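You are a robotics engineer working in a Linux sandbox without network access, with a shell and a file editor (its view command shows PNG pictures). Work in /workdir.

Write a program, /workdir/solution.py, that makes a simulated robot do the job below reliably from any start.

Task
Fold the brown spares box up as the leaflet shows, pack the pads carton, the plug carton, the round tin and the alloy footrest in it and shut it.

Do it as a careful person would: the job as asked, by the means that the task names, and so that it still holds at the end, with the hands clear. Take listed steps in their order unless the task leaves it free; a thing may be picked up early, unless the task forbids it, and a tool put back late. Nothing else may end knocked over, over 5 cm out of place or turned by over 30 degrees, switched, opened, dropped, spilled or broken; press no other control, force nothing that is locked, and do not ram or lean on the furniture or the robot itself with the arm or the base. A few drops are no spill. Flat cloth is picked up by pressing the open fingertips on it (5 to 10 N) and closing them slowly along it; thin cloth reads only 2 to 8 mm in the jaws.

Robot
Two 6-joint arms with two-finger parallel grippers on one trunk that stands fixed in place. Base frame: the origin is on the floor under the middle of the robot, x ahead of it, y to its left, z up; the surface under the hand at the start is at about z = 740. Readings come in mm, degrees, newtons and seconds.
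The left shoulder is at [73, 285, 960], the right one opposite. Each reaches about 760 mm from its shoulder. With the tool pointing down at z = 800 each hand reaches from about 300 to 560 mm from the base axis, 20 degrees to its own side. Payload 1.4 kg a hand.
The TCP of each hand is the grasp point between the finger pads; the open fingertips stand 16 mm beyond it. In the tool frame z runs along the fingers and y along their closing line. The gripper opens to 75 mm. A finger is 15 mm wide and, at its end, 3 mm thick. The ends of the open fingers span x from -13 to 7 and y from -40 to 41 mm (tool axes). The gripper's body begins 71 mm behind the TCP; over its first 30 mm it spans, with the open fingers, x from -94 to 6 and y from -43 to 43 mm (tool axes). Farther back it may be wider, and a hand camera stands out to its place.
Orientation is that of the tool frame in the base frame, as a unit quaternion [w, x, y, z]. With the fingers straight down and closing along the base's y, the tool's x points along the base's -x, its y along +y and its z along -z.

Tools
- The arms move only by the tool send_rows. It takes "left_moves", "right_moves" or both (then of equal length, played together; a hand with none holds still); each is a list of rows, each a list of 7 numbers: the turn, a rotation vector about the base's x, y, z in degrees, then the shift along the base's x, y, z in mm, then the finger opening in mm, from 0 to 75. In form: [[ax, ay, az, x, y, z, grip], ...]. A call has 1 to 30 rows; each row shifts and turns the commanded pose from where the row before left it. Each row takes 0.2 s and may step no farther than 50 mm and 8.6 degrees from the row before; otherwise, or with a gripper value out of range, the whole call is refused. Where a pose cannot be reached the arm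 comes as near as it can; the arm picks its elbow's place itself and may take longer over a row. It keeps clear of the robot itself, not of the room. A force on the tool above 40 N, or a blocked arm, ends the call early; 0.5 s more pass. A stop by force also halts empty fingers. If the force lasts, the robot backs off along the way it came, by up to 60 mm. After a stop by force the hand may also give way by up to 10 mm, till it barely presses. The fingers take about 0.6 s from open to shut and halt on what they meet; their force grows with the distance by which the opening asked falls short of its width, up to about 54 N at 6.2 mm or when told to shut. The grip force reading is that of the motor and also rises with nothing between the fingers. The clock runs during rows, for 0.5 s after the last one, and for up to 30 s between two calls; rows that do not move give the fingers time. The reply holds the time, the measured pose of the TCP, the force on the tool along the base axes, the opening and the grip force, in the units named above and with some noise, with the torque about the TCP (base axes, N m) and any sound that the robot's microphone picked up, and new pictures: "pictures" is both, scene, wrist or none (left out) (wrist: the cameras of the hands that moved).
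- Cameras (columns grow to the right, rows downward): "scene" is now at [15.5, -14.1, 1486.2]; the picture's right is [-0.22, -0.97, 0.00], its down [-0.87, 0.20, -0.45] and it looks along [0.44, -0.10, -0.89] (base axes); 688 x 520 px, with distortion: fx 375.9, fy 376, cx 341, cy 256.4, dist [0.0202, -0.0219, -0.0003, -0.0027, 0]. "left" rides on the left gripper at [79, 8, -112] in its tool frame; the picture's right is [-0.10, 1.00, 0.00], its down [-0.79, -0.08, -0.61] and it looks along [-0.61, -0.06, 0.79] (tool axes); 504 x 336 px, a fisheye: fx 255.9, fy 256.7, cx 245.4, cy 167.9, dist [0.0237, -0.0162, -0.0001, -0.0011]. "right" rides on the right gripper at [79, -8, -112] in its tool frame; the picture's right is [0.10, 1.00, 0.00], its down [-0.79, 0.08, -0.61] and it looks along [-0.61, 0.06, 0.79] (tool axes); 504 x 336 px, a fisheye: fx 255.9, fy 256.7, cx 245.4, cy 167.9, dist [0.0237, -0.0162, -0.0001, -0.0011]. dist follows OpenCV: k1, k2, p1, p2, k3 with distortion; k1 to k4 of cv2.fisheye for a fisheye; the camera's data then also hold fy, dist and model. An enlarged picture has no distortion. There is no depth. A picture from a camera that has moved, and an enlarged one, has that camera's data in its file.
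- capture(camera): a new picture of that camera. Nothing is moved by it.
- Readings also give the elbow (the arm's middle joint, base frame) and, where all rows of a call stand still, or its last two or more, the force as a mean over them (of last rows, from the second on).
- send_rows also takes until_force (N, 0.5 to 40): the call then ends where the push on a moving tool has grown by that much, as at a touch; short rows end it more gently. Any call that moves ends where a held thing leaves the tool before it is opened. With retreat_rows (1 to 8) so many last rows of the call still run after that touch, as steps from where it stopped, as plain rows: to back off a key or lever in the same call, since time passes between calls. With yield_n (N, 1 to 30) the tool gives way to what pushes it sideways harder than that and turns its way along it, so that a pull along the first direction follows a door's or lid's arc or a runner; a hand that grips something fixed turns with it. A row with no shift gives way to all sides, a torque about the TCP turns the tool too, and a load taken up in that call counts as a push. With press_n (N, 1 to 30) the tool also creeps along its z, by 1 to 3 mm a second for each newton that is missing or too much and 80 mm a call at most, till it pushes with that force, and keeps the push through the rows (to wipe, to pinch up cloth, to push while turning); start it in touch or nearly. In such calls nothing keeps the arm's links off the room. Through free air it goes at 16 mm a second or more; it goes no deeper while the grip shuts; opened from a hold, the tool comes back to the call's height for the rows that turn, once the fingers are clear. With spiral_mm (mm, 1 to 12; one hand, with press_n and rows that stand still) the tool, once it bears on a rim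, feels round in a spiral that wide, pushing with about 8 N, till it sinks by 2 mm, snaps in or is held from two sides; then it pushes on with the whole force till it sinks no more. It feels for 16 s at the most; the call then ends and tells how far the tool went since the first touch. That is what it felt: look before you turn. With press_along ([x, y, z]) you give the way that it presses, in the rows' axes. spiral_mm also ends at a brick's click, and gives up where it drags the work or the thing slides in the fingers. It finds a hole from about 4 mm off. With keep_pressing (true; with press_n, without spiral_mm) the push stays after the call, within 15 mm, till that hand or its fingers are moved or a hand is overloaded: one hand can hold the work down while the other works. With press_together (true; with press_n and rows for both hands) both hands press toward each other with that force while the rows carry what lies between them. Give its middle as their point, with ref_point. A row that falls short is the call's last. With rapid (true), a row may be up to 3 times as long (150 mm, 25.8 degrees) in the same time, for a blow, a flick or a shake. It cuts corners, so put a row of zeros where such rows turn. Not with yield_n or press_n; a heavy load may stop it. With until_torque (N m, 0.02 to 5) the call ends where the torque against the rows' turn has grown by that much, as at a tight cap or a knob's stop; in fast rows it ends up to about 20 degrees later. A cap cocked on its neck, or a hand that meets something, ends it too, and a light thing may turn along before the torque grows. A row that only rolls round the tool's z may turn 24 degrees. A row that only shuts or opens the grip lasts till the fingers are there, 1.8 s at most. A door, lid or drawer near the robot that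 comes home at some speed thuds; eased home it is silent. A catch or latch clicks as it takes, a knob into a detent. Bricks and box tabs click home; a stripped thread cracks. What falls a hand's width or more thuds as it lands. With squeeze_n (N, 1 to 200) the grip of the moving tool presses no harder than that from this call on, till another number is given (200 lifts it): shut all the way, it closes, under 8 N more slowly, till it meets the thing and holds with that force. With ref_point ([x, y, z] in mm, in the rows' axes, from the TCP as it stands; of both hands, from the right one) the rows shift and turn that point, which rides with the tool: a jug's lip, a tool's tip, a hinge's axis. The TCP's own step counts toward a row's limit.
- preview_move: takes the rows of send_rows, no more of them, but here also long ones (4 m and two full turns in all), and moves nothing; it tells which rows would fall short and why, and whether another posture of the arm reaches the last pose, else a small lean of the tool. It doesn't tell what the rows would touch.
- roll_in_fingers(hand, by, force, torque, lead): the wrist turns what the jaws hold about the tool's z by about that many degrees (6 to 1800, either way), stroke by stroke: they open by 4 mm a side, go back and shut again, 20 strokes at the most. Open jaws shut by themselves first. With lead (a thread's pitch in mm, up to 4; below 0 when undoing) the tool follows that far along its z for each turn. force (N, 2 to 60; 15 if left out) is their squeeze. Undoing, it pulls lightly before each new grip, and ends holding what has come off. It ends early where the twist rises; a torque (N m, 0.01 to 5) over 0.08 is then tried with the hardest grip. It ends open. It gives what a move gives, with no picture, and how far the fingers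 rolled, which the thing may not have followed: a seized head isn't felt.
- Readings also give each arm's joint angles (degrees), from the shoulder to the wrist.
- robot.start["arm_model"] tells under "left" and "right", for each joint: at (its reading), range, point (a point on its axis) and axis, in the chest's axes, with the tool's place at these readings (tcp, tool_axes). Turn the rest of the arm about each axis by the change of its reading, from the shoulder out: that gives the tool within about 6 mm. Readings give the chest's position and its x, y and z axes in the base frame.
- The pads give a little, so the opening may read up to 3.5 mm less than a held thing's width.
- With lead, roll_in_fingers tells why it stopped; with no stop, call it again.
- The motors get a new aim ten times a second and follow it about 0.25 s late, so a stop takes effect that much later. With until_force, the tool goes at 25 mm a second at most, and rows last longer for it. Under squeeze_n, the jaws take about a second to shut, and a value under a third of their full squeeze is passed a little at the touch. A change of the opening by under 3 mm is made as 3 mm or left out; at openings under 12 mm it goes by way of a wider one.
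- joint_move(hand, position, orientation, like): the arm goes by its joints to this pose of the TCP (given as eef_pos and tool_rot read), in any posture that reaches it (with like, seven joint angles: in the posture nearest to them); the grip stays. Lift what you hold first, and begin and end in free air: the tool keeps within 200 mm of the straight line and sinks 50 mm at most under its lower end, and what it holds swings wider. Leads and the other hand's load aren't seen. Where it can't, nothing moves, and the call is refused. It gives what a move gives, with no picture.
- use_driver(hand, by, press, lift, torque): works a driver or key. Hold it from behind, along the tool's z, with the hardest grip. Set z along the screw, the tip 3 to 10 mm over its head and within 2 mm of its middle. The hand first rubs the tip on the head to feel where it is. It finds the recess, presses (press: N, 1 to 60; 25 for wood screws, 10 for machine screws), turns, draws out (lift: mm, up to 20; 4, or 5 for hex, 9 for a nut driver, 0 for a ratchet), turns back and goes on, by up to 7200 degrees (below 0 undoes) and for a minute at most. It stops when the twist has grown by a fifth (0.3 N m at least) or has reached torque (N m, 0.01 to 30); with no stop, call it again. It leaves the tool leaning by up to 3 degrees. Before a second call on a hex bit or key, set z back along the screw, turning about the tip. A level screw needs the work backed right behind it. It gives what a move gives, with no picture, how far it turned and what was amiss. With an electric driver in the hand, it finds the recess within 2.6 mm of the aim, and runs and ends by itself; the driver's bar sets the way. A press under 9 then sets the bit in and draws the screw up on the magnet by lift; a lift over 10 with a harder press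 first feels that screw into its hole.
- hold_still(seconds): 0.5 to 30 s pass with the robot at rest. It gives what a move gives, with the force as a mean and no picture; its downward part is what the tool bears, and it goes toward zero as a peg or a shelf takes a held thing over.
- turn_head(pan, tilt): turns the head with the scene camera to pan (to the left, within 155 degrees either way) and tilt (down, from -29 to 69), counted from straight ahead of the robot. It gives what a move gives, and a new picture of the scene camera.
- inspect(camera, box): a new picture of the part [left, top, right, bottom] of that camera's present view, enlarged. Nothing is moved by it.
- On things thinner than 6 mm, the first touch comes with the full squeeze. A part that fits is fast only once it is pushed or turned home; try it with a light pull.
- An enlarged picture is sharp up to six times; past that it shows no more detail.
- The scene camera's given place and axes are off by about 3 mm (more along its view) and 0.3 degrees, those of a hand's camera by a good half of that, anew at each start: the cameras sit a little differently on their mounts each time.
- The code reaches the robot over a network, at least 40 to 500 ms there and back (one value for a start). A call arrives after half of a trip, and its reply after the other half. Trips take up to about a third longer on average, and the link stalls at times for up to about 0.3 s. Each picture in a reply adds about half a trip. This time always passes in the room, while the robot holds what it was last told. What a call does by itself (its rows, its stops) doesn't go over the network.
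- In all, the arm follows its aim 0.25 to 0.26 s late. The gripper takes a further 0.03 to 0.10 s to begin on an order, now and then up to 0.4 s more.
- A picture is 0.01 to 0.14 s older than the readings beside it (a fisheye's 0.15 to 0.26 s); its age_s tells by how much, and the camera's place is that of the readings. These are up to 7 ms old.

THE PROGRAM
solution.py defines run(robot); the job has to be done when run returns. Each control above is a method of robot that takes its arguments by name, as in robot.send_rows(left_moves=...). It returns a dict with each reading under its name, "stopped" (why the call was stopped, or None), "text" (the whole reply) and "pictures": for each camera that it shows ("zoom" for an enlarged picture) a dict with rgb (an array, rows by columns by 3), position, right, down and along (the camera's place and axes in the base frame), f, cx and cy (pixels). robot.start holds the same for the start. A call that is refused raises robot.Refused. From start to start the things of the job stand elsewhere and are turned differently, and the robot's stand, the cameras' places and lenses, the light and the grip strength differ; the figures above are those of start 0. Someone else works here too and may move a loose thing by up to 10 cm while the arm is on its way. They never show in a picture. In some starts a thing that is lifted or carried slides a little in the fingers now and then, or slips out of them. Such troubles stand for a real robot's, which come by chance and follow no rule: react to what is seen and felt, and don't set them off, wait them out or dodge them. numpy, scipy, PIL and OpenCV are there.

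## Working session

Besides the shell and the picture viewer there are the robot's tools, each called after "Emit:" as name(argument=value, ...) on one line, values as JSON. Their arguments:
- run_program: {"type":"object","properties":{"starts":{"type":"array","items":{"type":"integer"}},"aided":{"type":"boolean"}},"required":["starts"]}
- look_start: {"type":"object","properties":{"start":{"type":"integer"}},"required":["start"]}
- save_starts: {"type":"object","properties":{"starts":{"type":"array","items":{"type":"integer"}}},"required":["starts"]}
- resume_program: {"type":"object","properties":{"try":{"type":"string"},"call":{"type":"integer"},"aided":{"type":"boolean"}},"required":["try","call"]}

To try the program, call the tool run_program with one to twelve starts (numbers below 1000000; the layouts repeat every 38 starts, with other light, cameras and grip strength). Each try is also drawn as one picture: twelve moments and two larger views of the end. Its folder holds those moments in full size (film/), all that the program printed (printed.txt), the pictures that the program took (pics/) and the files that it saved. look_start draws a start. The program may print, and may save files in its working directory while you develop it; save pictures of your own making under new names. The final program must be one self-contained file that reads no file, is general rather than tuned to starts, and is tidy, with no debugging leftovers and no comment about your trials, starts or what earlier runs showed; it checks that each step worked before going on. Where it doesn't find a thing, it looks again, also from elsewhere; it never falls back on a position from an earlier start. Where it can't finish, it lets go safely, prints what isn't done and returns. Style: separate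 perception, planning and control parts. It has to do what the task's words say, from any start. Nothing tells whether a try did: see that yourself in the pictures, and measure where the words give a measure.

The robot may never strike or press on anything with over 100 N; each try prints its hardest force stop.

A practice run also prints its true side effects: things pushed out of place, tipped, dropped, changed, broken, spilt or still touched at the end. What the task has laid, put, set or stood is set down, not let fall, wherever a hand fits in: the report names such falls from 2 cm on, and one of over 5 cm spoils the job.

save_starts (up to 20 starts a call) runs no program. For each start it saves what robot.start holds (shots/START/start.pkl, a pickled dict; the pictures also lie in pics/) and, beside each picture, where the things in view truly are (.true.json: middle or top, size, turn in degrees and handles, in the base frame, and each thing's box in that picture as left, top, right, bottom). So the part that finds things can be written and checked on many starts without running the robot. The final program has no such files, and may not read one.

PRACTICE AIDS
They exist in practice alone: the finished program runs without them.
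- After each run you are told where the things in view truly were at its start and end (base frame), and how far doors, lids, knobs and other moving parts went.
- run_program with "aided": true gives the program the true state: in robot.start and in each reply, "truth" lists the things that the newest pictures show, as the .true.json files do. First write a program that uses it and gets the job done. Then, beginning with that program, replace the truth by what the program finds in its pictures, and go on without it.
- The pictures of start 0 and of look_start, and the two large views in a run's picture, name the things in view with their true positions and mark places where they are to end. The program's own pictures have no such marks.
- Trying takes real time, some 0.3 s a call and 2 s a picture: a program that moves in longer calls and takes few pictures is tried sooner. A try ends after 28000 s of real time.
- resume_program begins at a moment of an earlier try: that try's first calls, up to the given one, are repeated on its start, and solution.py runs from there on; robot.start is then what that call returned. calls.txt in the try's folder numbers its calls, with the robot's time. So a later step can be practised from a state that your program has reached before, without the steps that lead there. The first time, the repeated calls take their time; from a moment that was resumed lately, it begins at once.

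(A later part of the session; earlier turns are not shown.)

```bash
cd /workdir && cat lib/f_plan.py
```

```text
# ======================================================================
# Planning: hand poses and paths, worked out from the box as it is seen
# ======================================================================

def hand(yaw, lean, tip, at=TIP):
    """A tool pose with its point at on tip; lean: the direction that the fingers point to, and how far from down."""
    rot = turn(vec(sind(lean[0]), -cosd(lean[0]), 0), lean[1]) @ turn(Z, yaw) @ DOWN
    return frame(rot, vec(*tip) - rot @ at)


def raised(pose, height):
    return frame(pos=Z * height) @ pose


def drawn_back(pose, length):
    return pose @ frame(pos=-Z * length)


def free_way(arm, target, grip, obstacles, speed):
    """Samples that take the arm to the target clear of the obstacles, over the top where need be."""
    def room(q):
        hulls = arm.hulls(arm.error.true_pose(q, np.zeros(6)), max(grip, arm.grip))
        return min(clearance(hulls, obstacles, 25.0), min(hull[:, 2].min() for hull in hulls[:5]) - TABLE_Z)

    needed = min(room(arm.goal_q), room(arm.joints_for(target)[0]), 25.0) - 3
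    best = None
    for height in (0, 120, 190, 260, 330):
        lifted = [raised(pose, TABLE_Z + height - pose[2, 3]) for pose in (arm.goal, target)
                  if pose[2, 3] < TABLE_Z + height - 10]
        samples = arm.swing([pose for pose in lifted if arm.margin(pose) > 0] + [target], grip, speed)
        least = min(room(q) for q, _, _ in samples)
        if least >= needed:
            return samples
        if best is None or least > best[0]:
            best = least, samples
    if best[0] <= 0 < needed:
        raise Failure("the %s arm finds no free way" % arm.name)
    return best[1]


def crease_moment(angle, length):
    """What a crease of this length resists with (N mm) when first bent to this angle."""
    return length / 167 * min(13.0 * angle, 250.0)


class Straddle:
    """The jaws across a crease whose inner panel lies on the bench: u runs outward from the crease, z up from the
    bench, and lean tips the hand inward. The hand camera is on the side that camera (a world direction) names, and
    tilt tips the hand to that side."""

    def __init__(self, box, name, along, camera, tilt=0.0):
        panel = PANELS[name]
        side = np.cross(Z, panel.outward)
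        place = frame(np.c_[panel.outward, side, Z], panel.hinge * (1, 1, 0) + np.abs(side) * along)
        self.frame = box.frames()[panel.parent] @ place
        self.depth = {"inner": 50.9, "top": 57.6}.get(name, panel.depth)
        self.axis, self.length = -self.frame[:3, 1], np.linalg.norm(panel.outline[0] - panel.outline[-1])
        self.sense = np.sign(self.frame[:3, 1] @ camera)
        self.rot = turn(Z, -90 * self.sense) @ DOWN @ turn(Y, -tilt)
        self.tip = TIP + X * 4.5 * (tilt > 0)

    def pose(self, lean, u, z, at):
        rot = turn(Y, -lean) @ self.rot
        return self.frame @ frame(rot, vec(u, 0, z) - rot @ at)

    def heel(self, opening):
        """The inner fingertip's outer corner, in the tool frame."""
        return self.tip - Y * self.sense * (opening / 2 + 3)

    def standing(self, lean, inset, opening, press=0.0, height=CARD, grip=None, wait=0.0, both=False, inward=0.0):
        """The inner fingertip on the inner panel, its heel inset from the crease; both: the press is shared."""
        heel, push = self.heel(opening), -Z * press - self.frame[:3, 0] * inward
        return Step(self.pose(lean, -inset, height, heel), grip, push, self.tip if both else heel, wait)

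    def span(self, lean, inset, start):
        """The opening while the outer pad carries the panel's edge along from the angle start."""
        rise = min(self.depth * sind(start) + inset * sind(lean), 0.9 * self.depth)
        return np.sqrt(self.depth ** 2 - rise ** 2) + inset * cosd(lean) - 3

    def greatest_lean(self, arm, wanted, obstacles):
        for lean in range(20, wanted + 1, 2):
            poses = [self.standing(lean, *place).pose for place in ((18, 45), (6, 3))]
            if min(map(arm.margin, poses)) < 3 or clearance(arm.hulls(poses[1], 3), obstacles, 3.0) < 3:
                return lean - 2
        return wanted


def ear_grip(box, name, angle, sense, tilt):
    """The jaws on an ear's top edge; sense 1 has the hand camera beyond the ear's free end, -1 over its crease."""
    panel = PANELS[name]
    down, outward = -PANELS[panel.parent].outward, panel.outward
    rot = np.c_[outward * sense, np.cross(down, outward * sense), down] @ turn(Y, -tilt)
    place, rest = (box.changed(**{panel.parent: side, name: angle}).frames()[name]
                   for side in (84, np.interp(angle, (0, 60), (box[panel.parent], 82))))
    rot, spot = place[:3, :3] @ rot, apply(rest, -down * 123 + outward * 120 + Z * CARD / 2)
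    torque = place[:3, :3] @ panel.axis * crease_moment(angle, 48) / 1000
    return Step(frame(rot, spot - rot @ TIP), None, np.r_[0, 0, 0, torque])


def ear_fold(box, name):
    """Three lists of waypoints: the open jaws come down astride the side behind its back ear and sweep the ear round;
    they shut on both; they let the ear out again while the outer finger backs the side."""
    jaw = Straddle(box, PANELS[name].parent, 0, Y, 20)

    def step(y, u, z, opening, sweep=0.0, wait=0.0):
        pose = frame(pos=box.pose[:3, 1] * y) @ jaw.pose(0, u, z, jaw.tip)
        return Step(pose, opening, -box.pose[:3, 1] * sweep, wait=wait)
    sweep = (116, -1, 80, 44), (116, -1, 31, 44), (85, -1, 31, 44, 1), (62, -5, 31, 44, 2), (52, -4, 31, 26, 1)
    shut = (52, -1, 31, 0), (52, -1, 31, 0, 0, 1.2)
    leave = (52, -9, 31, 30, 0, 0.6), (100, -9, 32, 34), (104, -9, 85, 34)
    return [[step(*row) for row in rows] for rows in (sweep, shut, leave)]


FRONT_GRIP = -45.0
PALM = vec(-90, 0, -71)


def front_step(box, u, z, lean, opening, inward, down):
    """A waypoint at the front wall: the inner fingertip's place, lean and opening, and the push inward and down."""
    jaw = Straddle(box, "front", FRONT_GRIP, -X)
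    pose = jaw.pose(lean, u, z, jaw.heel(max(opening, 9 * (u < 0)) - 3))
    return Step(pose, opening, -jaw.frame[:3, 0] * inward - Z * down, jaw.heel(opening), 0.4)


def front_wedge(box):
    """The shut fingers go under the front strip like a wedge, stand the wall upright and let it spring back."""
    places = ((125, 70, 0, 0), (125, 17, 0, 0), (95, 11, 0, 0), (74, 10, 0, 0), (60, 10, 3, 0), (48, 11, 5, -1),
              (40, 19, 5, -2), (32, 31, 4, -3), (21, 40, 5, -2), (10, 43, 5, -1), (2, 44, 6, 0),
              (24, 38, 1, 0), (52, 30, 0, 0), (78, 36, 0, 0), (90, 110, 0, 0))
    return [front_step(box, u, z, -48, 0, inward, down) for u, z, inward, down in places]


def front_roll(box):
    """Four lists of waypoints: the open jaws come over the half raised wall; the outer finger stands it upright and backs
    it while the inner one rolls the strip over the ears and down; the jaws shut on the double wall."""
    into_jaw = inverse(Straddle(box, "front", 0, -X).frame)

    def on_inner(top, inner, reach):
        place = box.changed(front=90, top=top, inner=inner).frames()["inner"]
        return apply(into_jaw @ place, PANELS["inner"].hinge * Y - Y * reach)[::2]
    enter = (44, 136, -48, 66, 0, 0), (12, 80, -48, 66, 0, 0)
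    rise = [(36 * cosd(front) - 42, 36 * sind(front) + 50, -48, 66, 5, 0) for front in (55, 70, 88)]
    roll = ((*on_inner(28, 72, 30), -20, 36, 2.5, 9), (*on_inner(40, 75, 32), -8, 36, 1, 13),
            (*on_inner(52, 78, 34), -2, 33, 0, 15), (*on_inner(62, 78, 36), 0, 29, 0, 15))
    shut = (-21, 28, 0, 20, 0, 11), (-11, 26, 0, 9, 0, 6)
    return [[front_step(box, *row) for row in rows] for rows in (enter, rise, roll, shut)]


def hem_press(box, tip, rise, press, grip=None):
    """The jaws, their tip left in its place on the double wall, tipped along the wall till the palm is at this height."""
    reach = PALM - TIP
    level = np.degrees(np.arcsin((TABLE_Z + rise - tip[2]) / np.linalg.norm(reach)))
    rot = Straddle(box, "front", 0, -X, level - np.degrees(np.arctan(reach[2] / reach[0]))).pose(0, 0, 0, TIP)[:3, :3]
    return Step(frame(rot, tip - rot @ TIP), grip, -Z * press, PALM, 0.4)


def flap_grip(box, back, lid):
    """The jaws on the faces of the lid's flap."""
    jaw, place = Straddle(box, "back", 0, -X, 18), box.changed(back=back, lid=lid).frames()["flap"]
    u, _, z = apply(inverse(jaw.frame) @ place, PANELS["flap"].hinge + Y * 22)
    return jaw.pose(back + lid + box["flap"] - 90, u, z, TIP)


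def lid_touch(box, back, lid, reach, lean, push=1.2, opening=0):
    """The front fingertip on the outside of the lid, reach from its crease, pushing on it."""
    jaw, place = Straddle(box, "back", 0, -X), box.changed(back=back, lid=lid).frames()["lid"]
    u, _, z = apply(inverse(jaw.frame) @ place, (PANELS["lid"].hinge + Y * reach) * Y)
    return Step(jaw.pose(lean, u, z, jaw.heel(opening)), opening, place[:3, 2] * push, jaw.heel(opening))


def lid_stance(box, lid, down, forward, at=45.0):
    """The open fingertips square on the lid, the rear one by its crease: they set the lid's angle and hold the box down.
    Their push acts that far from the crease."""
    jaw = Straddle(box, "back", 0, -X)
    pose = lid_touch(box, 91, lid, 87, lid - 89, opening=72).pose
    return Step(pose, 72, -Z * down - box.pose[:3, 1] * forward, jaw.heel(72) + Y * jaw.sense * (87 - at), 0.4)


def over_front(box, u, z, lean=-60.0, inward=0.0, press=0.0):
    """The shut fingertips, from the front, that far outside the front wall and that high."""
    jaw = Straddle(box, "front", 0, -X)
    return Step(jaw.pose(lean, u, z, jaw.heel(0)), 0, box.pose[:3, 1] * inward - Z * press, wait=0.4)


WORK_EDGE = -250.0
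PACKING = {"pads carton": (-3, 32), "plug carton": (52, 2), "round tin": (-3, -42), "alloy footrest": (-55, 2)}
HOVER = 60.0


def out_of_the_way(arm, thing, bench, reach, spare):
    """Whether the thing lies on the bench beside the folding work, with mm to spare, where the hand takes it from above."""
    low, high = thing.hull().min(0) - spare, thing.hull().max(0) + spare / 2
    return (high[1] < WORK_EDGE + 7 and low[1] > bench[1] + 4 and low[0] > bench[0] + 4 and thing.place[0] > 255
            and np.linalg.norm((thing.place - arm.kin.base)[:2]) < reach)


def parking_places(arm, thing, bench, others):
    """Places out of the way, filled from the near side, that leave the jaws room round this thing and the others."""
    places = [Thing(thing.kind, x, y, yaw) for x in np.arange(280, 570, 12.0) for y in np.arange(-280, -440, -12.0)
              for yaw in range(0, 360, 30)]
    places.sort(key=lambda p: p.place[0] + abs(p.place[1] + 304) + 30 * abs(cosd(p.yaw)) + abs(wrap(p.yaw - thing.yaw)) / 9)
    free = []
    for beside, reach in ((26, 470), (17, 505)):
        for place in places:
            if len(free) < 150 and out_of_the_way(arm, place, bench, reach, 14) and min(
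                    clearance([place.hull(beside)], [other.hull() for other in others], 1.0),
                    clearance([place.hull()], [other.hull(beside) for other in others], 1.0)) > 0.5:
                free.append(place)
    return free


def packing_places(box, kind):
    """The thing's place in the box, lying either way round, and then places a little off it."""
    x, y = PACKING[kind.name]
    return [Thing(kind, *apply(box.pose, (x + dx, y + dy, 0))[:2], box["yaw"] + yaw, CARD)
            for dx, dy in ((0, 0), (4, 0), (-4, 0), (0, -6), (8, -3), (-8, -3)) for yaw in (90, 270)]


def grasps(thing, steepest):
    """Ways to take the thing, the plainest first: the thing as the jaws face it, and the tool's pose in its frame."""
    length, width, _ = thing.kind.size
    options = []
    for yaw in range(0, 360, 15 if thing.kind.round else 180):
        for lean in (0, 12, -12, 24, -24, 36, -36, 46, -46):
            for tilt in (0,) if width > 30 else (0, 12, -12, 22, -22):
                for shift in (0,) if thing.kind.round else (0, length / 4, -length / 4):
                    rot = turn(X, tilt) @ turn(Y, lean) @ DOWN
                    grasp = frame(rot, vec(shift, 0, 13 + 0.2 * abs(tilt)) - rot @ (TIP - 8 * Z))
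                    cost = abs(lean) + 3 * abs(tilt) + abs(shift)
                    options.append((cost + abs(wrap(thing.yaw + yaw - 45)) / 25, thing.turned(thing.yaw + yaw), grasp))
    return [option[1:] for option in sorted(options, key=lambda option: option[0]) if option[0] < steepest]


def hand_fits(arm, pose, opening, obstacles, room):
    """Whether the hand can come down to this pose along its fingers."""
    if min(arm.margin(drawn_back(pose, back), arm.stand_room) for back in (0, HOVER)) < 2:
        return False
    hulls = arm.hulls(pose, opening)
    return (min(hull[:, 2].min() for hull in hulls[2:]) > TABLE_Z + 12 and clearance(hulls[:2], obstacles, room) >= room
            and clearance(hulls[2:], obstacles, 8.0) >= 8)


def carry_way(arm, grasp, thing, target, obstacles):
    """Tool poses that carry the thing level and as low as is clear to over the target, or None."""
    swing = wrap(target.yaw - thing.yaw)
    for height in (32, 74):
        for angle in (swing, swing - 360 * np.sign(swing)):
            stops = [Thing(thing.kind, *(thing.place + (target.place - thing.place) * share)[:2], thing.yaw + angle * share, height)
                     for share in np.linspace(0, 1, 9)]
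            if all(arm.margin(stop.pose @ grasp) > 1 for stop in stops) and all(
                    clearance([stop.hull()] + arm.hulls(stop.pose @ grasp, 50)[2:], obstacles, 8.0) >= 8 for stop in stops):
                return [stop.pose @ grasp for stop in stops]
    return None


def plan_transfer(arm, thing, targets, obstacles, steepest):
    """The thing as the jaws face it, the grasp, the opening to come down with and the target; None if there is no way."""
    width = thing.kind.size[1]
    standing = [hull for hull in obstacles if hull[:, 2].max() > TABLE_Z + 6]
    for faced, grasp in grasps(thing, steepest):
        for opening in (width + 22, width + 13):
            if hand_fits(arm, faced.pose @ grasp, opening, standing, 2.0):
                for target in targets:
                    if (hand_fits(arm, target.pose @ grasp, width + 9, standing, 0.5)
                            and clearance([target.hull()], standing, 2.0) >= 2 and carry_way(arm, grasp, faced, target, standing)):
                        return faced, grasp, opening, target
                break
    return None


def rake_pose(arm, thing, obstacles):
    """The shut fingers hooked over the far edge of a thing that lies too far off to be taken, and the way to draw it."""
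    out = unit((thing.place - arm.kin.base) * (1, 1, 0))
    across = thing.pose[:3, 1] * np.sign(thing.pose[:3, 1] @ out)
    way = across if across @ out > 0.7 and not thing.kind.round else out
    tip = thing.place + way * (((thing.hull() - thing.place) @ way).max() + 11) + Z * 11
    azimuth = np.degrees(np.arctan2(out[1], out[0]))
    for lean in (25, 35, 42, 48, 53):
        for yaw in (90, -90):
            pose = hand(azimuth + yaw, (azimuth, lean), tip)
            if hand_fits(arm, pose, 0, obstacles, 2.0):
                return pose, -way
    raise Failure("the %s lies where the hand cannot take it" % thing.kind.name)
```

```bash
cd /workdir && cat lib/g_hands.py lib/j_job.py
```

```text
# ======================================================================
# The job: moving about, looking and shifting the box
# ======================================================================

PARK = {"left": frame(DOWN, (250, 520, 1000)), "right": frame(DOWN, (250, -480, 1000))}
SURVEY = {"left": ((-20, (0, 15), (20, 120, 110)), (-80, (-90, 30), (-20, 20, 80)),
                   (30, (0, 10), (-40, 200, 80)), (-90, (0, 25), (-120, 60, 70))),
          "right": ((90, (90, 35), (0, -60, 80)), (40, (40, 20), (-30, -80, 110)),
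                    (90, (0, 30), (-120, 0, 70)), (0, (60, 25), (-40, -140, 80)))}


class Worker:
    """The robot at the bench: what all steps of the job share."""

    def __init__(self, robot):
        self.rig = Rig(robot)
        self.eyes = Eyes(self.rig)
        self.left, self.right = self.rig.arms
        self.holder, self.bench, self.leaflet, self.things, self.done = None, None, [], {}, set()

    @property
    def box(self):
        return self.eyes.box

    def others(self, name):
        return [thing for key, thing in self.things.items() if key != name]

    def obstacles(self, arm, without=None):
        other = self.rig.other(arm)
        return (other.hulls(other.pose, other.opening) + self.leaflet + [thing.hull() for thing in self.others(without)]
                + (self.box.slabs() if self.box else []))

    def travel(self, arm, pose, grip=None, speed=200.0):
        samples = free_way(arm, pose, arm.grip if grip is None else grip, self.obstacles(arm), speed)
        if self.rig.play({arm: samples}, free=True):
            raise Failure("the %s arm was stopped on its way" % arm.name)

    def park(self, *arms):
        for arm in arms or self.rig.arms:
            if distance(arm.goal, PARK[arm.name])[0] > 30:
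                self.travel(arm, PARK[arm.name])

    def review(self, **folds):
        """Take the hands out of the view and find the box anew. Returns whether it is as it should be."""
        self.park()
        good = self.eyes.review(**folds)
        seen(self.eyes, None, good, folds)  # dev
        return good

    def look(self, arm, **folds):
        """Look at the box from where the hand is; if it isn't where it should be, find it and look again."""
        self.eyes.touched(5.0, 1.5)
        good = self.eyes.look(arm, **folds)
        seen(self.eyes, arm, good, folds)  # dev
        if self.holder and not good and self.eyes.fit.support < 0.4:
            raise Failure("the box is not where the hand holds it")
        if good or self.holder:
            return
        stance, grip = inverse(self.box.pose) @ arm.goal, arm.grip
        if not (self.review(**folds) or self.review(**self.eyes.doubtful(folds))):
            raise Failure("the box is not seen clearly")
        if arm.margin(self.box.pose @ stance) > 0:
            self.travel(arm, self.box.pose @ stance, grip)
            good = self.eyes.look(arm, **folds)
            seen(self.eyes, arm, good, folds)  # dev

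    def take_stock(self):
        """Find the flat blank, the bench's edges and the leaflet."""
        self.rig.move_both({arm: [PARK[arm.name]] for arm in self.rig.arms}, speed=220)
        for pan, tilt in ((12, 62), (-10, 62), (35, 58)):
            view = self.eyes.scene(self.rig.take(self.rig.robot.turn_head(pan=pan, tilt=tilt)))
            box, share = find_box(view, Box(400, 100, 0), np.arange(-180, 180, 2.0))
            if share > 0.4 and self.eyes.level_on(box):
                self.bench, self.leaflet = find_bench(view), find_leaflet(view)
                log("bench", self.bench, "leaflet", self.leaflet and self.leaflet[0][:2, :2].round().tolist())  # dev
                return
        raise Failure("the flat blank is not to be seen")

    def survey(self, arm, views=4):
        """Learn the arm's pose error from several views of the blank."""
        for yaw, lean, tip in SURVEY[arm.name][:views]:
            spot = self.box.pose[:3, 3] + tip
            poses = [hand(yaw, lean, spot + share * (vec(370, 150 * arm.side, spot[2]) - spot)) for share in (0, 0.25, 0.5, 0.7)]
            for pose in [pose for pose in poses if arm.margin(pose) > 2][:1]:
                self.travel(arm, pose)
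                good = self.eyes.look(arm)
                seen(self.eyes, arm, good)  # dev
                if not good:
                    self.review()

    def drag(self, spots, goal):
        """Slide the box to the goal under the open fingertips of one hand, or of both, which can turn it.
        spots: for each hand the places on the box where it may stand."""
        stands, shifts = {}, {}
        for arm, places in spots.items():
            options = [(hand(yaw, (yaw, lean), apply(self.box.pose, spot) + Z * lean / 10), apply(goal.pose, spot) - apply(self.box.pose, spot))
                       for spot in places for lean in (0, 10, 20, 30)[2 * len(spots) - 2:] for yaw in (-60 * arm.side, -35 * arm.side)]
            stands[arm], shifts[arm] = max(options, key=lambda option: min(
                8, *(arm.margin(frame(pos=option[1] * share + Z * height) @ option[0]) for share in (0, 1) for height in (0, 75))))
            self.travel(arm, raised(stands[arm], 75), 75)
        self.rig.move_both({arm: [raised(pose, 8)] for arm, pose in stands.items()}, speed=120)
        self.rig.move_both({arm: [raised(pose, 2), Step(pose, push=-Z * 11, wait=0.8)] for arm, pose in stands.items()}, speed=50)
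        first, rest = {arm: arm.point(TIP) for arm in spots}, dict(shifts)
        for _ in range(3):
            paths = {}
            for arm in spots:
                push = 11 * (0.5 * rest[arm] / max(3.0, np.linalg.norm(rest[arm])) - Z)
                before, stands[arm] = stands[arm], frame(pos=rest[arm]) @ stands[arm]
                paths[arm] = [Step(before, push=push), Step(stands[arm], push=push), Step(stands[arm], push=push, wait=0.4)]
            self.rig.move_both(paths, speed=80)
            rest = {arm: (shifts[arm] - arm.point(TIP) + first[arm]) * (1, 1, 0) for arm in spots}
            tell(self.rig, " drag %s" % np.round(list(rest.values())).tolist())  # dev
            if all(rest[arm] @ unit(shifts[arm]) < 5 for arm in spots):
                break
        ends = {arm: frame(pos=(arm.point(TIP) - apply(pose, TIP)) * (1, 1, 0)) @ pose for arm, pose in stands.items()}
        self.rig.move_both({arm: [Step(end, push=-Z * 8), end, raised(end, 8), raised(end, 75)] for arm, end in ends.items()},
                           speed=120, free=True)
        tell(self.rig, "dragged")  # dev
        x, y, _ = goal.pose[:3, 3] - np.mean(list(rest.values()), axis=0)
        self.eyes.box = goal.changed(x=x, y=y)
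        self.eyes.touched(angle=3.0 + len(spots))
        self.look(next(iter(spots)))

    def bring(self, x, y, within=12.0, yaw=None, room=12.0):
        """Shift the box to this place, or as near to it as leaves room to the leaflet; if a yaw is given, turn it to that."""
        for _ in range(8):
            box = self.box
            swing = 0 if yaw is None or abs(y - box["y"]) > 110 else wrap(yaw - box["yaw"])
            goal = box.changed(x=x, y=y, yaw=box["yaw"] + np.clip(swing, -24, 24) * (abs(swing) > 5))
            while clearance(goal.slabs(), self.leaflet, room) < room:
                goal = goal.changed(x=goal["x"] - 3)
            across = (0, 55, -55, 115, -115) if box["near"] < 20 > box["far"] else (0,)
            if abs(swing) > 5:
                ahead = 110 * (box["front"] > 45)
                self.drag({self.left: [vec(dx, ahead + 115, CARD) for dx in across],
                           self.right: [vec(dx, ahead - 100, CARD) for dx in across]}, goal)
            elif distance(box.pose, goal.pose)[0] > within or clearance(box.slabs(), self.leaflet, room) < room - 8:
                arm = self.left if y + box["y"] > 0 or box["near_back"] > 45 else self.right
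                self.park(self.rig.other(arm))
                self.drag({arm: [vec(dx - 10, 215 if box["near_back"] > 45 else 20 * arm.side, CARD) for dx in across[:3]]}, goal)
            else:
                return

    def bear(self, arm, steps, press, along=-Z, **options):
        """Follow the steps while the robot keeps the tool bearing down with press; its aim drifts by that."""
        return self.rig.move(arm, *steps, press_n=float(press), press_along=along.tolist(), **options)

    def hold(self, arm, pose, press):
        """Set the shut fingertips down on the card and keep it pressed to the bench."""
        self.travel(arm, raised(pose, 25), 0)
        self.rig.move(arm, raised(pose, 8), speed=80)
        self.bear(arm, [Step(pose, push=-Z * force, wait=0.6) for force in (3, press - 8, press - 8)], press,
                  speed=40, keep_pressing=True)
        self.holder = arm
        tell(self.rig, "hold", arm, self.box.pose)  # dev

    def lift_off(self, arm, height=70.0):
        self.rig.hold_measured([arm], 10)
        self.rig.move(arm, raised(arm.pose, height))
        self.holder = None if arm is self.holder else self.holder


# ======================================================================
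# The job: its steps in order, each with its check
# ======================================================================

LOCKED = dict(front=90.0, top=90.0, inner=90.0, near=89.0, far=89.0, near_front=90.0, far_front=90.0)
SHUT = dict(back=90.0, lid=90.0, flap=90.0, near_back=90.0, far_back=90.0, near_wing=90.0, far_wing=90.0)


class Job(Folder, Packer):
    """The whole job. Each step can be begun again after a failure."""

    def steps(self):
        """The inner wall's crease is worked first: once the sides stand, the hand has no room for that."""
        return [("find the blank and the things", self.look_round),
                ("clear the bench", self.clear_bench),
                ("lay the blank out", self.lay_out),
                ("work the inner wall's crease", partial(self.crease, "inner", 0, -X, (368, 150), bend=0, least=32)),
                ("fold the far side up", partial(self.stand_up, "far", 35, (-10, -110), 28, 83.0)),
                ("fold the near side up", partial(self.stand_up, "near", 32, (-10, -110), 15, 81.0)),
                ("turn the ears in", self.fold_ears),
                ("roll the front wall and lock it", self.fold_front),
                ("fold the lid's flap up", partial(self.crease, "flap", 0, -X, (380, -90), bend=25, least=48, room=30)),
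                ("fold the lid's far wing up", partial(self.stand_up, "far_wing", 235, (-25, 138), 22, 94.0)),
                ("fold the lid's near wing up", partial(self.stand_up, "near_wing", 235, (-25, 138), 22, 94.0)),
                ("raise the back wall", self.fold_back),
                *[("pack the " + name, partial(self.pack, name)) for name in KINDS],
                ("shut the lid", self.close)]

    def look_round(self):
        self.take_stock()
        self.seek(*KINDS)
        self.survey(self.right)

    def lay_out(self):
        self.park(self.right)
        self.survey(self.left)
        self.bring(385, 125, 110)
        self.park(self.left)
        self.survey(self.right, 2)
        self.bring(375, 125, 40, yaw=5)

    def fold_ears(self):
        self.seek(*KINDS)
        self.clear_bench()
        self.bring(375, 14, 15, yaw=2)
        self.tuck_ears(self.left, ("near_back", "far_back"), (-10, -105))
        self.tuck_ears(self.right, ("far_front", "near_front"), (-10, 112))

    def fold_front(self):
        if self.box["top"] < 75:
            self.bring(372, 22, 20, yaw=2, room=55)
            if self.box["front"] < 38:
                self.raise_front()
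            before = self.box
            self.roll_front()
            self.eyes.expect(**LOCKED)
            if not self.as_expected(20):
                self.eyes.expect(**dict({name: before[name] for name in LOCKED}, front=50.0, top=35.0, inner=68.0))
                self.review(front=(0, 90), top=(0, 60), inner=(30, 90))
                raise Failure("the front wall has not locked")
        self.press_home()

    def fold_back(self):
        self.bring(385, -90, 25)
        if self.box["back"] < 25:
            self.raise_back()
        self.review(back=(0, 70))
        if self.box["back"] < 25:
            raise Failure("the back wall does not stay up")

    def close(self):
        self.review(back=(10, 80), lid=(0, 70))
        self.travel(self.right, self.box.pose @ hand(0, (90, 50), (0, -120, 110)), 0)
        self.look(self.right)
        before = self.box
        self.shut_lid()
        self.eyes.expect(**SHUT)
        if not self.as_expected(8):
            self.eyes.expect(**dict({name: before[name] for name in SHUT}, back=50.0, lid=45.0))
            raise Failure("the lid does not stay shut")

    def as_expected(self, most):
        """Whether no more than so many square centimetres of card stand out beyond the outline that the box should have."""
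        good = self.review()
        log("   overhang %.1f" % overhang(self.eyes.zoom(box_points(self.box), 60), self.box))  # dev
        return good and overhang(self.eyes.zoom(box_points(self.box), 60), self.box) < most

    def let_go(self):
        """Free both hands and take them clear of the work."""
        self.holder = None
        for arm in self.rig.arms:
            if distance(arm.goal, PARK[arm.name])[0] > 30:
                self.rig.hold_measured([arm], 4)
                if arm.opening > 14 and arm.squeeze > 8 and arm.grip < 5:
                    self.release(arm, False)
                grip = min(75.0, arm.opening + 12) if arm.opening > 1 else 0
                self.rig.move(arm, Step(arm.goal, grip, wait=0.6), raised(arm.goal, max(0.0, TABLE_Z + 90 - arm.point(TIP)[2])),
                              speed=80, squeeze_n=200)
        self.park()

    def attempt(self, step, tries=4):
        """Do a step; after a failure let go, look again and begin it anew. Returns whether it is done."""
        for n in range(tries):
            try:
                if n:
                    self.let_go()
                    if self.box:
                        self.review() or self.review(**self.eyes.doubtful({}))
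                step()
                return True
            except (Failure, self.rig.robot.Refused) as trouble:
                print("Trouble:", trouble)
                log("TROUBLE", trouble)  # dev
        return False


def run(robot):
    job = Job(robot)
    steps = job.steps()
    while steps and job.attempt(steps[0][1]):
        steps.pop(0)
    job.attempt(job.let_go)
    print("Not done: " + "; ".join(name for name, _ in steps) if steps else "The box is folded, packed and shut.")
```

```bash
cd /workdir && cat lib/i_pack.py lib/e_eyes.py exp/common.py exp/full.py exp/lid.py; cat tmp/build.sh tmp/c.sh tmp/l.sh
```

```text
# ======================================================================
# The job: finding, moving and packing the things
# ======================================================================

SEARCH_AREA = (175, 760), (-500, 150)
SEARCH_POSES = [hand(yaw, (yaw, 15), (x, y, TABLE_Z + 130))
                for x, y, yaw in ((330, -200, 90), (330, -380, 90), (330, -150, -90), (400, -300, 0), (400, -100, 0))]


class Packer(Worker):
    """Handles the four things, all with the right hand."""

    def seek(self, *names):
        """Find the things from the head or, failing that, with the wrist camera from several places."""
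        self.park()
        missing = list(names)
        for pose in [None] + SEARCH_POSES:
            if pose is None:
                view = self.eyes.zoom(np.array(corners(*SEARCH_AREA, (TABLE_Z,)), float), 12)
            elif self.right.margin(pose) > 2:
                self.travel(self.right, pose, 75)
                view = self.eyes.wrist(self.right)
            for name in list(missing):
                thing = self.eyes.find(view, KINDS[name], *SEARCH_AREA, [t for n, t in self.things.items() if n not in missing])
                if thing:
                    self.things[name] = thing
                    missing.remove(name)
            if not missing:
                return
        raise Failure("the %s is not to be seen" % missing[0])

    def still_there(self, thing):
        """Look from the hand whether the thing lies where it should; note where it does lie."""
        name = thing.kind.name
        found = self.eyes.spot(self.right, thing, self.others(name))
        if found:
            self.things[name] = found
        else:
            self.seek(name)
        return bool(found) and found.off(thing) < 18

    def rake(self, name):
        """Draw a thing that lies too far off nearer with the shut fingers."""
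        arm = self.right
        pose, _ = rake_pose(arm, self.things[name], self.obstacles(arm, name))
        self.travel(arm, drawn_back(pose, HOVER), 75)
        if self.still_there(self.things[name]):
            pose, way = rake_pose(arm, self.things[name], self.obstacles(arm, name))
            end, push = frame(pos=way * 110) @ pose, 1.5 * way - 3 * Z
            self.rig.move(arm, Step(raised(pose, 28), 0, wait=0.8), pose, Step(pose, push=push), Step(end, push=push),
                          raised(end, 50), speed=60)
            tell(self.rig, " raked " + name, arm)  # dev
            self.seek(name)

    def carry(self, thing, grasp, opening, target):
        """Take the thing from under the hand, carry it and set it down. Returns whether it stayed in the jaws."""
        arm, pose, end, width = self.right, thing.pose @ grasp, raised(target.pose @ grasp, -1), thing.kind.size[1]
        way = carry_way(arm, grasp, thing, target, self.obstacles(arm, thing.kind.name))
        if way is None or arm.margin(pose) < 0:
            return False
        stop = self.rig.move(arm, Step(drawn_back(pose, 35), opening), pose, Step(pose, wait=0.4), speed=70)
        tell(self.rig, " down", arm, thing.pose)  # dev
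        stop = stop or self.rig.move(arm, Step(pose, 0, wait=0.6), Step(pose, wait=0.8), squeeze_n=18)
        tell(self.rig, " got", arm, thing.pose)  # dev
        if not stop and width - 6 < arm.opening < width + 8:
            stop = self.rig.move(arm, *way, speed=140) or self.rig.move(arm, end, Step(end, wait=0.4), speed=60)
            tell(self.rig, " set", arm, target.pose)  # dev
        held = not stop and width - 6 < arm.opening < width + 8
        self.release(arm, held or arm.opening < 10)
        return held

    def release(self, arm, down=True):
        """Open the jaws a little and draw them back; a thing that is not yet down is lowered till it rests."""
        if not down:
            self.rig.move(arm, raised(arm.goal, TABLE_Z + 5 - arm.point(TIP)[2]), speed=50, until_force=8.0)
        pose = arm.goal
        self.rig.move(arm, Step(pose, min(75.0, arm.opening + 11)), Step(pose, wait=0.6), Step(drawn_back(pose, 24), wait=1.2),
                      drawn_back(pose, HOVER), speed=90, squeeze_n=200)
        tell(self.rig, " off")  # dev
        self.rig.move(arm, Step(arm.goal, 75, wait=0.6))

    def transfer(self, name, targets, steepest=np.inf):
        """One try at moving a thing to one of the targets. Returns how far off it then lies; None if there is no way."""
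        arm = self.right
        plan = plan_transfer(arm, self.things[name], targets, self.obstacles(arm, name), steepest)
        if plan is None:
            return None
        thing, grasp, opening, target = plan
        log("transfer", name, thing.place[:2].round(), round(thing.yaw), "grasp", rotvec(grasp[:3, :3] @ DOWN).round(), round(grasp[0, 3]), opening, "to", target.place[:2].round(), round(target.yaw))  # dev
        self.travel(arm, drawn_back(thing.pose @ grasp, HOVER), 75)
        if not self.still_there(thing):
            return np.inf
        if self.carry(self.things[name], grasp, opening, target):
            self.still_there(target)
        else:
            self.seek(name)
        return self.things[name].off(target)

    def park_thing(self, name):
        """Set a thing down out of the way. Returns whether there was a way to take it."""
        places = parking_places(self.right, self.things[name], self.bench, self.others(name))
        return self.transfer(name, places) is not None

    def clear_bench(self):
        """Move the things that lie where the blank is to be folded; those nearest to the hand go first."""
        for _ in range(14):
            names = sorted((n for n, thing in self.things.items() if not out_of_the_way(self.right, thing, self.bench, 515, 0)),
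                           key=lambda n: np.linalg.norm(self.things[n].place - self.right.kin.base))
            if not names:
                return
            if not any(self.park_thing(name) for name in names):
                self.rake(names[-1])
        raise Failure("the bench cannot be cleared")

    def packed(self, name):
        return self.box.holds(self.things[name].hull())

    def pack(self, name):
        """Put a thing in its place in the box; one that ends a little off is set right once."""
        arm, corrected = self.right, False
        for _ in range(7):
            if not self.packed(name):
                self.travel(arm, self.box.pose @ hand(90, (90, 10), (0, 10, 90)), 75)
                self.look(arm)
            off = self.transfer(name, packing_places(self.box, KINDS[name]), 30)
            log("pack", name, "off", off and round(off, 1), apply(inverse(self.box.pose), self.things[name].place).round())  # dev
            if self.packed(name):
                if off is None or off < 7 or corrected:
                    return
                corrected = True
            elif off is None and not self.park_thing(name):
                self.rake(name)
        raise Failure("the %s is not in the box" % name)


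# ======================================================================
# Looking: the cameras, tied to one world frame
# ======================================================================

DOWN = np.diag([-1.0, 1.0, -1.0])


class Eyes:
    """Takes pictures. The world frame is the scene camera's, levelled on the flat blank."""

    def __init__(self, rig):
        self.rig, self.robot = rig, rig.robot
        self.level, self.box, self.doubt = np.eye(4), None, np.zeros((3, 3))
        self.overview, self.known = View(rig.robot.start["pictures"]["scene"]), set()

    def scene(self, reply=None):
        reply = reply or self.robot.capture(camera="scene")
        TRUTH.update(truth_of(reply))  # dev
        self.overview = View(reply["pictures"]["scene"])
        self.overview.pose = self.level @ self.overview.given
        return self.overview

    def zoom(self, points, margin=8):
        """An enlarged scene picture that holds the points."""
        self.overview.pose = self.level @ self.overview.given
        pixels = self.overview.project(points)
        low = np.maximum(pixels.min(0) - margin, 0)
        high = np.minimum(pixels.max(0) + margin, self.overview.size - 1)
        view = View(self.robot.inspect(camera="scene", box=[int(v) for v in (*low, *high)])["pictures"]["zoom"])
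        view.pose = self.level @ view.given
        return view

    def wrist(self, arm):
        reply = self.robot.capture(camera=arm.name)
        TRUTH.update(truth_of(reply))  # dev
        view = View(reply["pictures"][arm.name])
        view.pose = arm.pose @ arm.mount
        return view

    def robot_hulls(self, viewer=None):
        """Convex point sets that cover both arms, without the camera that is looking."""
        hulls = []
        for arm in self.rig.arms:
            parts = hand_parts(arm.opening)
            hulls += [apply(arm.pose, part) for part in (parts[:3] if arm is viewer else parts)]
            if arm is not viewer:
                hulls += arm_parts(arm.kin, arm.q)
        return hulls

    def blocker(self, viewer=None, margin=4.0):
        hulls = self.robot_hulls(viewer)
        fixed = None if viewer is None else (viewer.pose @ viewer.mount)[:3, 3]

        def blocked(points, eye):
            if fixed is not None:
                points, eye = points + fixed - eye, fixed
            return hidden_by(hulls, points, eye, margin) | (points[:, 0] < PLATE_SHADOW)
        return blocked

    def level_on(self, box):
        """Take the flat blank as the measure of the bench's height and tilt. Returns whether it is seen clearly."""
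        view = self.zoom(box_points(box))
        fit = Fit(view, box, dict(x=10, y=10, yaw=3, z=5, roll=0.3, pitch=0.3), blocked=self.blocker()).run(18)
        if fit.support < 0.7:
            return False
        eye, centre = view.pose[:3, 3], fit.box.pose[:3, 3]
        x, y, _ = centre + (centre - eye) * (TABLE_Z - centre[2]) / (centre[2] - eye[2])
        flat = Box(x, y, fit.box["yaw"])
        self.level = flat.pose @ inverse(fit.box.pose) @ self.level
        self.box, self.overview.pose = flat, self.level @ self.overview.given
        return True

    def touched(self, shift=14.0, angle=3.0):
        """The box may have slid by about this much."""
        self.doubt = np.diag(np.maximum(np.diag(self.doubt), vec(shift, shift, angle) ** 2))

    def expect(self, **folds):
        """Note folds that the work fixes more closely than a picture tells them."""
        self.box = self.box.changed(**folds)
        self.known |= set(folds)

    def adopt(self, box, folds):
        """Take over a fitted box; known folds stay as they are unless they were asked for."""
        self.known -= set(folds)
        self.box = box.changed(**{name: self.box[name] for name in self.known})

    def doubtful(self, folds):
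        """These ranges of folds, and a wide one for every other worked crease that is not known."""
        box = self.box
        return {n: folds.get(n, (max(0, box[n] - 24), box[n] + 20)) for n in PANELS
                if n in folds or (box[n] > 5 and n not in self.known)}

    def scan_folds(self, view, folds, blocked):
        """Scan the creases whose angles are in doubt. Returns the Box, and the spreads of its worked creases."""
        box = self.box
        for name, (low, high) in folds.items():
            box = box.changed(**{name: Fit(view, box, blocked=blocked).scan(name, np.arange(low, high + 1, 2.0))})
        return box, {name: 2.0 for name in PANELS if abs(box[name]) > 1 or name in folds}

    def fit_wrist(self, arm, view, folds):
        box, blocked, pivot = self.box, self.blocker(arm), arm.pose[:3, 3]
        shift, angle = arm.error.spreads(arm.q)
        reach = min(30.0, 8 + 1.2 * shift + 6 * angle)
        slide, swing = self.doubt[0, 0] ** 0.5, self.doubt[2, 2] ** 0.5
        spreads = (2 * np.hypot(shift, slide), 2 * np.hypot(angle, swing))
        skip = [n for name in folds for n in carried(name)]
        view.pose = arm.pose @ arm.mount
        if slide > 3:
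            view.pose = inverse(Fit(view, box, blocked=blocked, skip=skip).locate(3 * slide, 3 * swing)) @ view.pose
        if folds:
            view.pose, reach = Fit(view, box, {}, spreads, blocked, pivot, skip).run(reach).camera, 4.0
        return Fit(view, *self.scan_folds(view, folds, blocked), spreads, blocked, pivot).run(reach)

    def look(self, arm, **folds):
        """From one wrist picture, update the box and the arm's pose error. folds: for the creases that have just been
        worked, the least and greatest likely angle. Returns whether the picture served."""
        view, box = self.wrist(arm), self.box
        for ranges in (folds, self.doubtful(folds)):
            self.fit = fit = self.fit_wrist(arm, view, ranges)
            if fit.support >= 0.7 and fit.count >= 40:
                break
            log("   weak look %.2f n %d" % (fit.support, fit.count))  # dev
        else:
            return False
        learnt = arm.error.learn(arm.q, arm.heading, fit.camera @ inverse(arm.mount), fit.cov[-6:, -6:],
                                 box.pose[:3, 3], self.doubt)
        if learnt is None:
            return False
        (dx, dy, swing), self.doubt = learnt
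        self.adopt(fit.box.changed(x=box["x"] + dx, y=box["y"] + dy, yaw=box["yaw"] + swing), folds)
        arm.goal = arm.error.true_pose(arm.goal_q, np.zeros(6))
        return True

    def review(self, **folds):
        """Find the box anew with the head's camera, wherever it has got to. Returns whether it is as the model says."""
        overview = self.scene()
        for swing, step in ((60, 3.0), (4, 1.0)):
            self.box, _ = find_box(overview, self.box, self.box["yaw"] + np.arange(-swing, swing + 0.1, step))
        view, blocked, free = self.zoom(box_points(self.box), 20), self.blocker(), dict(x=8, y=8, yaw=3)
        self.box = Fit(view, self.box, free, blocked=blocked, skip=[n for name in folds for n in carried(name)]).run(16).box
        box, bent = self.scan_folds(view, folds, blocked)
        self.fit = Fit(view, box, dict(free, **bent), blocked=blocked).run(8)
        self.adopt(self.fit.box, folds)
        self.doubt = np.diag([2.5 ** 2, 2.5 ** 2, 0.8 ** 2])
        return self.fit.support > 0.6

    def find(self, view, kind, x_range, y_range, others):
        """The thing of that kind within the area and clear of the other things, or None."""
        def allowed(xs, ys):
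            return np.all([xs > -np.inf] + [np.hypot(xs - o.place[0], ys - o.place[1]) > 25 for o in others], axis=0)
        thing, score = find_thing(view, kind, x_range, y_range, allowed)
        log("   find", kind.name, "%.2f" % score, thing.place[:2].round(), round(thing.yaw))  # dev
        return Thing(kind, *thing.place[:2], thing.yaw, CARD * self.box.holds(thing.place)) if score > 0.37 else None

    def spot(self, arm, thing, others, reach=125):
        """Look for a thing with the wrist camera, round the place where it should be."""
        x, y, _ = thing.place
        seen = self.find(self.wrist(arm), thing.kind, (x - reach, x + reach), (y - reach, y + reach), others)
        return seen and seen.turned(thing.yaw + (0 if thing.kind.round else wrap(2 * (seen.yaw - thing.yaw)) / 2))


def box_points(box, names=PANELS):
    frames = box.frames()
    return np.concatenate([apply(frames[n], np.c_[PANELS[n].outline, np.zeros(len(PANELS[n].outline))]) for n in names])


# ---------------------------------------------------------------- development helpers
import json, time
np.set_printoptions(linewidth=220, suppress=True, precision=1)
LOGF = open('log.txt', 'w')
SHORT = {'left side':'near','right side':'far','left front ear':'near_front','right front ear':'far_front','left back ear':'near_back','right back ear':'far_back','front wall':'front','wall top':'top','inner wall':'inner','back wall':'back','lid':'lid','lid flap':'flap','left lid wing':'near_wing','right lid wing':'far_wing'}
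def log(*a):
    LOGF.write(' '.join(str(x) for x in a) + '\n'); LOGF.flush()
ITEMS = {'pads carton': 'pads', 'plug carton': 'plug', 'round tin': 'tin', 'alloy footrest': 'rest'}
def truth_of(reply):
    t = reply.get('truth') or []
    if isinstance(t, dict): t = t.get('things', [])
    out = {}
    for x in t:
        n = x['name']
        if n == 'brown spares box': out['box'] = (*x['centre'], x['yaw'], x['tilt'])
        elif n in ITEMS: out[ITEMS[n]] = (*x['centre'], x['yaw'], x['tilt'])
        elif n[17:] in SHORT: out[SHORT[n[17:]]] = x['now']
    return out
LAST = {}
TRUTH = {}
def tell(rig, tag, arm=None, ref=None, at=(1.5, 0, 16)):
    s = f"[{rig.reply.get('t')}] {tag}"
    if arm is not None and arm.name + '_moment' in rig.reply:
        dq = arm.kin.solve(arm.aim)[0] - arm.q; J = arm.kin.jacobian(arm.q)
        tau = -(np.degrees(J[:3].T @ arm.force) / 1000 + J[3:].T @ vec(*rig.reply[arm.name + '_moment']))
        with open('joints.txt', 'a') as f: f.write('%-22s dq %s tau %s lead %s trim %s\n' % (tag, dq.round(1), np.array2string(tau, precision=2), arm.lead.round(1), arm.trim.round(1)))
    if arm is not None:
        ref = inverse(ref) if ref is not None else np.eye(4)
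        tip = apply(ref @ arm.pose, at)
        s += f" {arm.name[0]} g {arm.opening} gF {rig.reply.get(arm.name + '_finger_force'):.0f} tip {tip.round()} off {(tip - apply(ref @ arm.goal, at)).round()} rot {rotvec(arm.pose[:3, :3] @ arm.goal[:3, :3].T).round()} F {arm.force.round()} lag %.0f/%.0f" % distance(arm.aim, arm.kin.forward(arm.q))
    T = truth_of(rig.reply); TRUTH.update(T)
    new = {k: v for k, v in T.items() if np.abs(np.subtract(v, LAST.get(k, 0))).max() > (2.01 if k in ITEMS.values() else 1.5)}; LAST.update(new)
    text = rig.reply.get('text') or ''
    if rig.reply.get('stopped') or tag.strip()[:4] in ('palm', 'home', 'shut'):
        with open('stops.txt', 'a') as f: f.write(tag + '\n' + text[:2500] + '\n')
    log(s.replace('. ', ' ').replace('.]', ']').replace('  ', ' '), '|', ' '.join(f'{k}={v:.0f}' if np.ndim(v) == 0 else (k if k != 'box' else '') + '(%d %d %d %d %d)' % v for k, v in new.items()), (rig.reply.get('stopped') or '').split(' (the read')[0].split('; the comm')[0].replace('stopped in ', 'STOP ').replace('the force on the tool passed its limit at', 'F').replace('the arm was ', ''))
def seen(eyes, arm, ok, names=()):
    b = eyes.box; T = TRUTH; t = T.get('box', (0,) * 5)
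    log('   look', arm.name[0] if arm else 'HEAD', ok, '#%d' % getattr(eyes.robot, 'calls', 0), 'n', eyes.fit.count, 'sup %.2f' % eyes.fit.support, 'chi %.0f' % LAST.get('chi', (0,))[0], 'box %.0f %.0f %.1f (%d %d %d)' % (b['x'], b['y'], b['yaw'], t[0], t[1], t[3]), ' '.join('%s %.0f(%.0f)' % (k, b[k], T.get(k, 0)) for k in PANELS if k in names or abs(b[k] - T.get(k, b[k])) > 12))

import pickle, base64, io, zlib, os
class Counted:
    def __init__(self, robot, calls=0): self._r, self.calls, self.start, self.Refused = robot, calls, robot.start, robot.Refused
    def __getattr__(self, name):
        f = getattr(self._r, name)
        def g(*a, **k):
            self.calls += 1
            r = f(*a, **k)
            for line in (r.get('text') or '').split('\n'):
                if any(w in line.lower() for w in ('sound', 'click', 'thud', 'heard', 'micro')): log('   SOUND', line[:120])
            return r
        return g
def _flat(o, seen):
    if isinstance(o, Counted): return ('@robot',)
    if type(o).__name__ in ('function', 'Fit'): return None
    if isinstance(o, np.ndarray): return None if o.size > 50000 else o
    if globals().get(type(o).__name__) is type(o):
        if id(o) in seen: return ('@ref', id(o))
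        seen.add(id(o)); return ('@obj', id(o), type(o).__name__, _flat(o.__dict__, seen))
    if isinstance(o, dict): return {k: _flat(v, seen) for k, v in o.items()}
    if isinstance(o, (list, tuple)): return type(o)(_flat(v, seen) for v in o)
    return o
def _unflat(o, seen, robot):
    if isinstance(o, tuple) and o and isinstance(o[0], str) and o[0][:1] == '@':
        if o[0] == '@robot': return robot
        if o[0] == '@ref': return seen[o[1]]
        x = seen[o[1]] = object.__new__(globals()[o[2]]); x.__dict__.update(_unflat(o[3], seen, robot)); return x
    if isinstance(o, dict): return {k: _unflat(v, seen, robot) for k, v in o.items()}
    if isinstance(o, (list, tuple)): return type(o)(_unflat(v, seen, robot) for v in o)
    return o
def checkpoint(name, job):
    robot = job.rig.robot
    open(f'ck_{name}_{robot.calls}.pkl', 'wb').write(pickle.dumps((robot.calls, _flat(job, set())))); log('CHECKPOINT', name, robot.calls)
def restore(robot):
    robot = Counted(robot)
    saved = [pickle.loads(zlib.decompress(base64.b64decode(c))) for c in CK]
    saved = [(calls, _unflat(job, {}, robot)) for calls, job in saved]
    robot.calls, job = min(saved, key=lambda s: abs(s[1].rig.reply['t'] - robot.start.get('t', s[1].rig.reply['t'])) + np.abs(np.subtract(s[1].rig.reply.get('left_eef_pos', 0), robot.start.get('left_eef_pos', 0))).sum())
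    log('restored', robot.calls, job.rig.reply['t'], robot.start.get('t'))
    job.rig.take(robot.capture(camera='scene'))
    for a in job.rig.arms: a.__dict__.setdefault('stand_room', 8.0)
    if not hasattr(job.eyes, 'known'):
        job.eyes.known = set()
        if job.stage >= 12: job.eyes.expect(**LOCKED, near_wing=94.0, far_wing=94.0, near_back=92.0, far_back=92.0, flap=58.0)
    return job
CK = None
def peek(job, cam, point, half=22):
    """zoom of a wrist camera round a world point"""
    v = View(dict(job.rig.robot.start['pictures'][cam.name])) if cam.name in job.rig.robot.start.get('pictures', {}) else None
    c = apply(inverse(cam.pose @ cam.mount), point); r = np.hypot(*c[:2]); t = np.arctan2(r, c[2])
    px = vec(250, 168) + 256 * t * c[:2] / r
    job.rig.robot.inspect(camera=cam.name, box=[int(np.clip(px[0] - 1.5 * half, 0, 503 - 3 * half)), int(np.clip(px[1] - half, 0, 335 - 2 * half)), int(np.clip(px[0] + 1.5 * half, 3 * half, 503)), int(np.clip(px[1] + half, 2 * half, 335))])

def sync(job, *names):
    T = {}
    for x in job.rig.take(job.rig.robot.capture(camera='scene')).get('truth') or []:
        if x['name'][17:] in SHORT: T[SHORT[x['name'][17:]]] = x['now']
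    job.eyes.box = job.box.changed(**{n: T[n] for n in names if n in T}); log('sync', {n: round(T[n]) for n in names if n in T})

def dev_run(robot, last=99):
    import traceback
    job = restore(robot) if CK and robot.start.get("t", 0) > 1 else Job(Counted(robot))
    steps = job.steps()
    while getattr(job, 'stage', 0) < min(last, len(steps)):
        name, step = steps[getattr(job, 'stage', 0)]; log('STEP', name, job.rig.reply.get('t'))
        if not job.attempt(step): log('GAVE UP', name); break
        job.stage = getattr(job, 'stage', 0) + 1; checkpoint(str(job.stage), job)
    job.attempt(job.let_go); tell(job.rig, 'end')
    return job
def run(robot):
    dev_run(robot)
def run(robot):
    job = restore(robot)
    try: job.close()
    except Failure as f: log('TROUBLE', f)
    job.attempt(job.let_go); job.rig.take(job.rig.robot.hold_still(seconds=10)); tell(job.rig, 'end')
#!/bin/bash
# usage: build.sh experiment.py [checkpoint.pkl ...]
cd /workdir; cat lib/[a-k]_*.py exp/common.py $1 > solution.py
shift
if [ -n "$1" ]; then python3 -c "
import base64,zlib,sys
print('CK =',repr([base64.b64encode(zlib.compress(open(f,'rb').read())).decode() for f in sys.argv[1:]]))" "$@" >> solution.py; fi
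python3 -m py_compile solution.py
#!/bin/bash
# c.sh RUNDIR from to [grep -v]: compact slice of one log
grep -v "${4:-^zzz}" /workdir/runs/$1/log.txt | sed -n "/$2/,/$3/p" | sed -E 's/ lag [0-9]+\/[0-9]+//; s/ miss \[[^]]*\]//; s/ 74[12] / /; s/ +/ /g; s/\[ /[/g; s/\.0\b//g; s/-0\b/0/g; s/ \| *$//; s/ rot \[[^]]*\]//' | cut -c1-170
#!/bin/bash
sed -E 's/ 74[12] / /; s/ +/ /g; s/\[ /[/g; s/\.0\b//g; s/-0\b/0/g; s/ \| *$//; s/(pads|plug|tin|rest)\([^)]*\) ?//g; s/ g 0 gF [0-9]+//; s/ lag [0-9]+\/[0-9]+//' /workdir/runs/$1/log.txt | cut -c1-170
```

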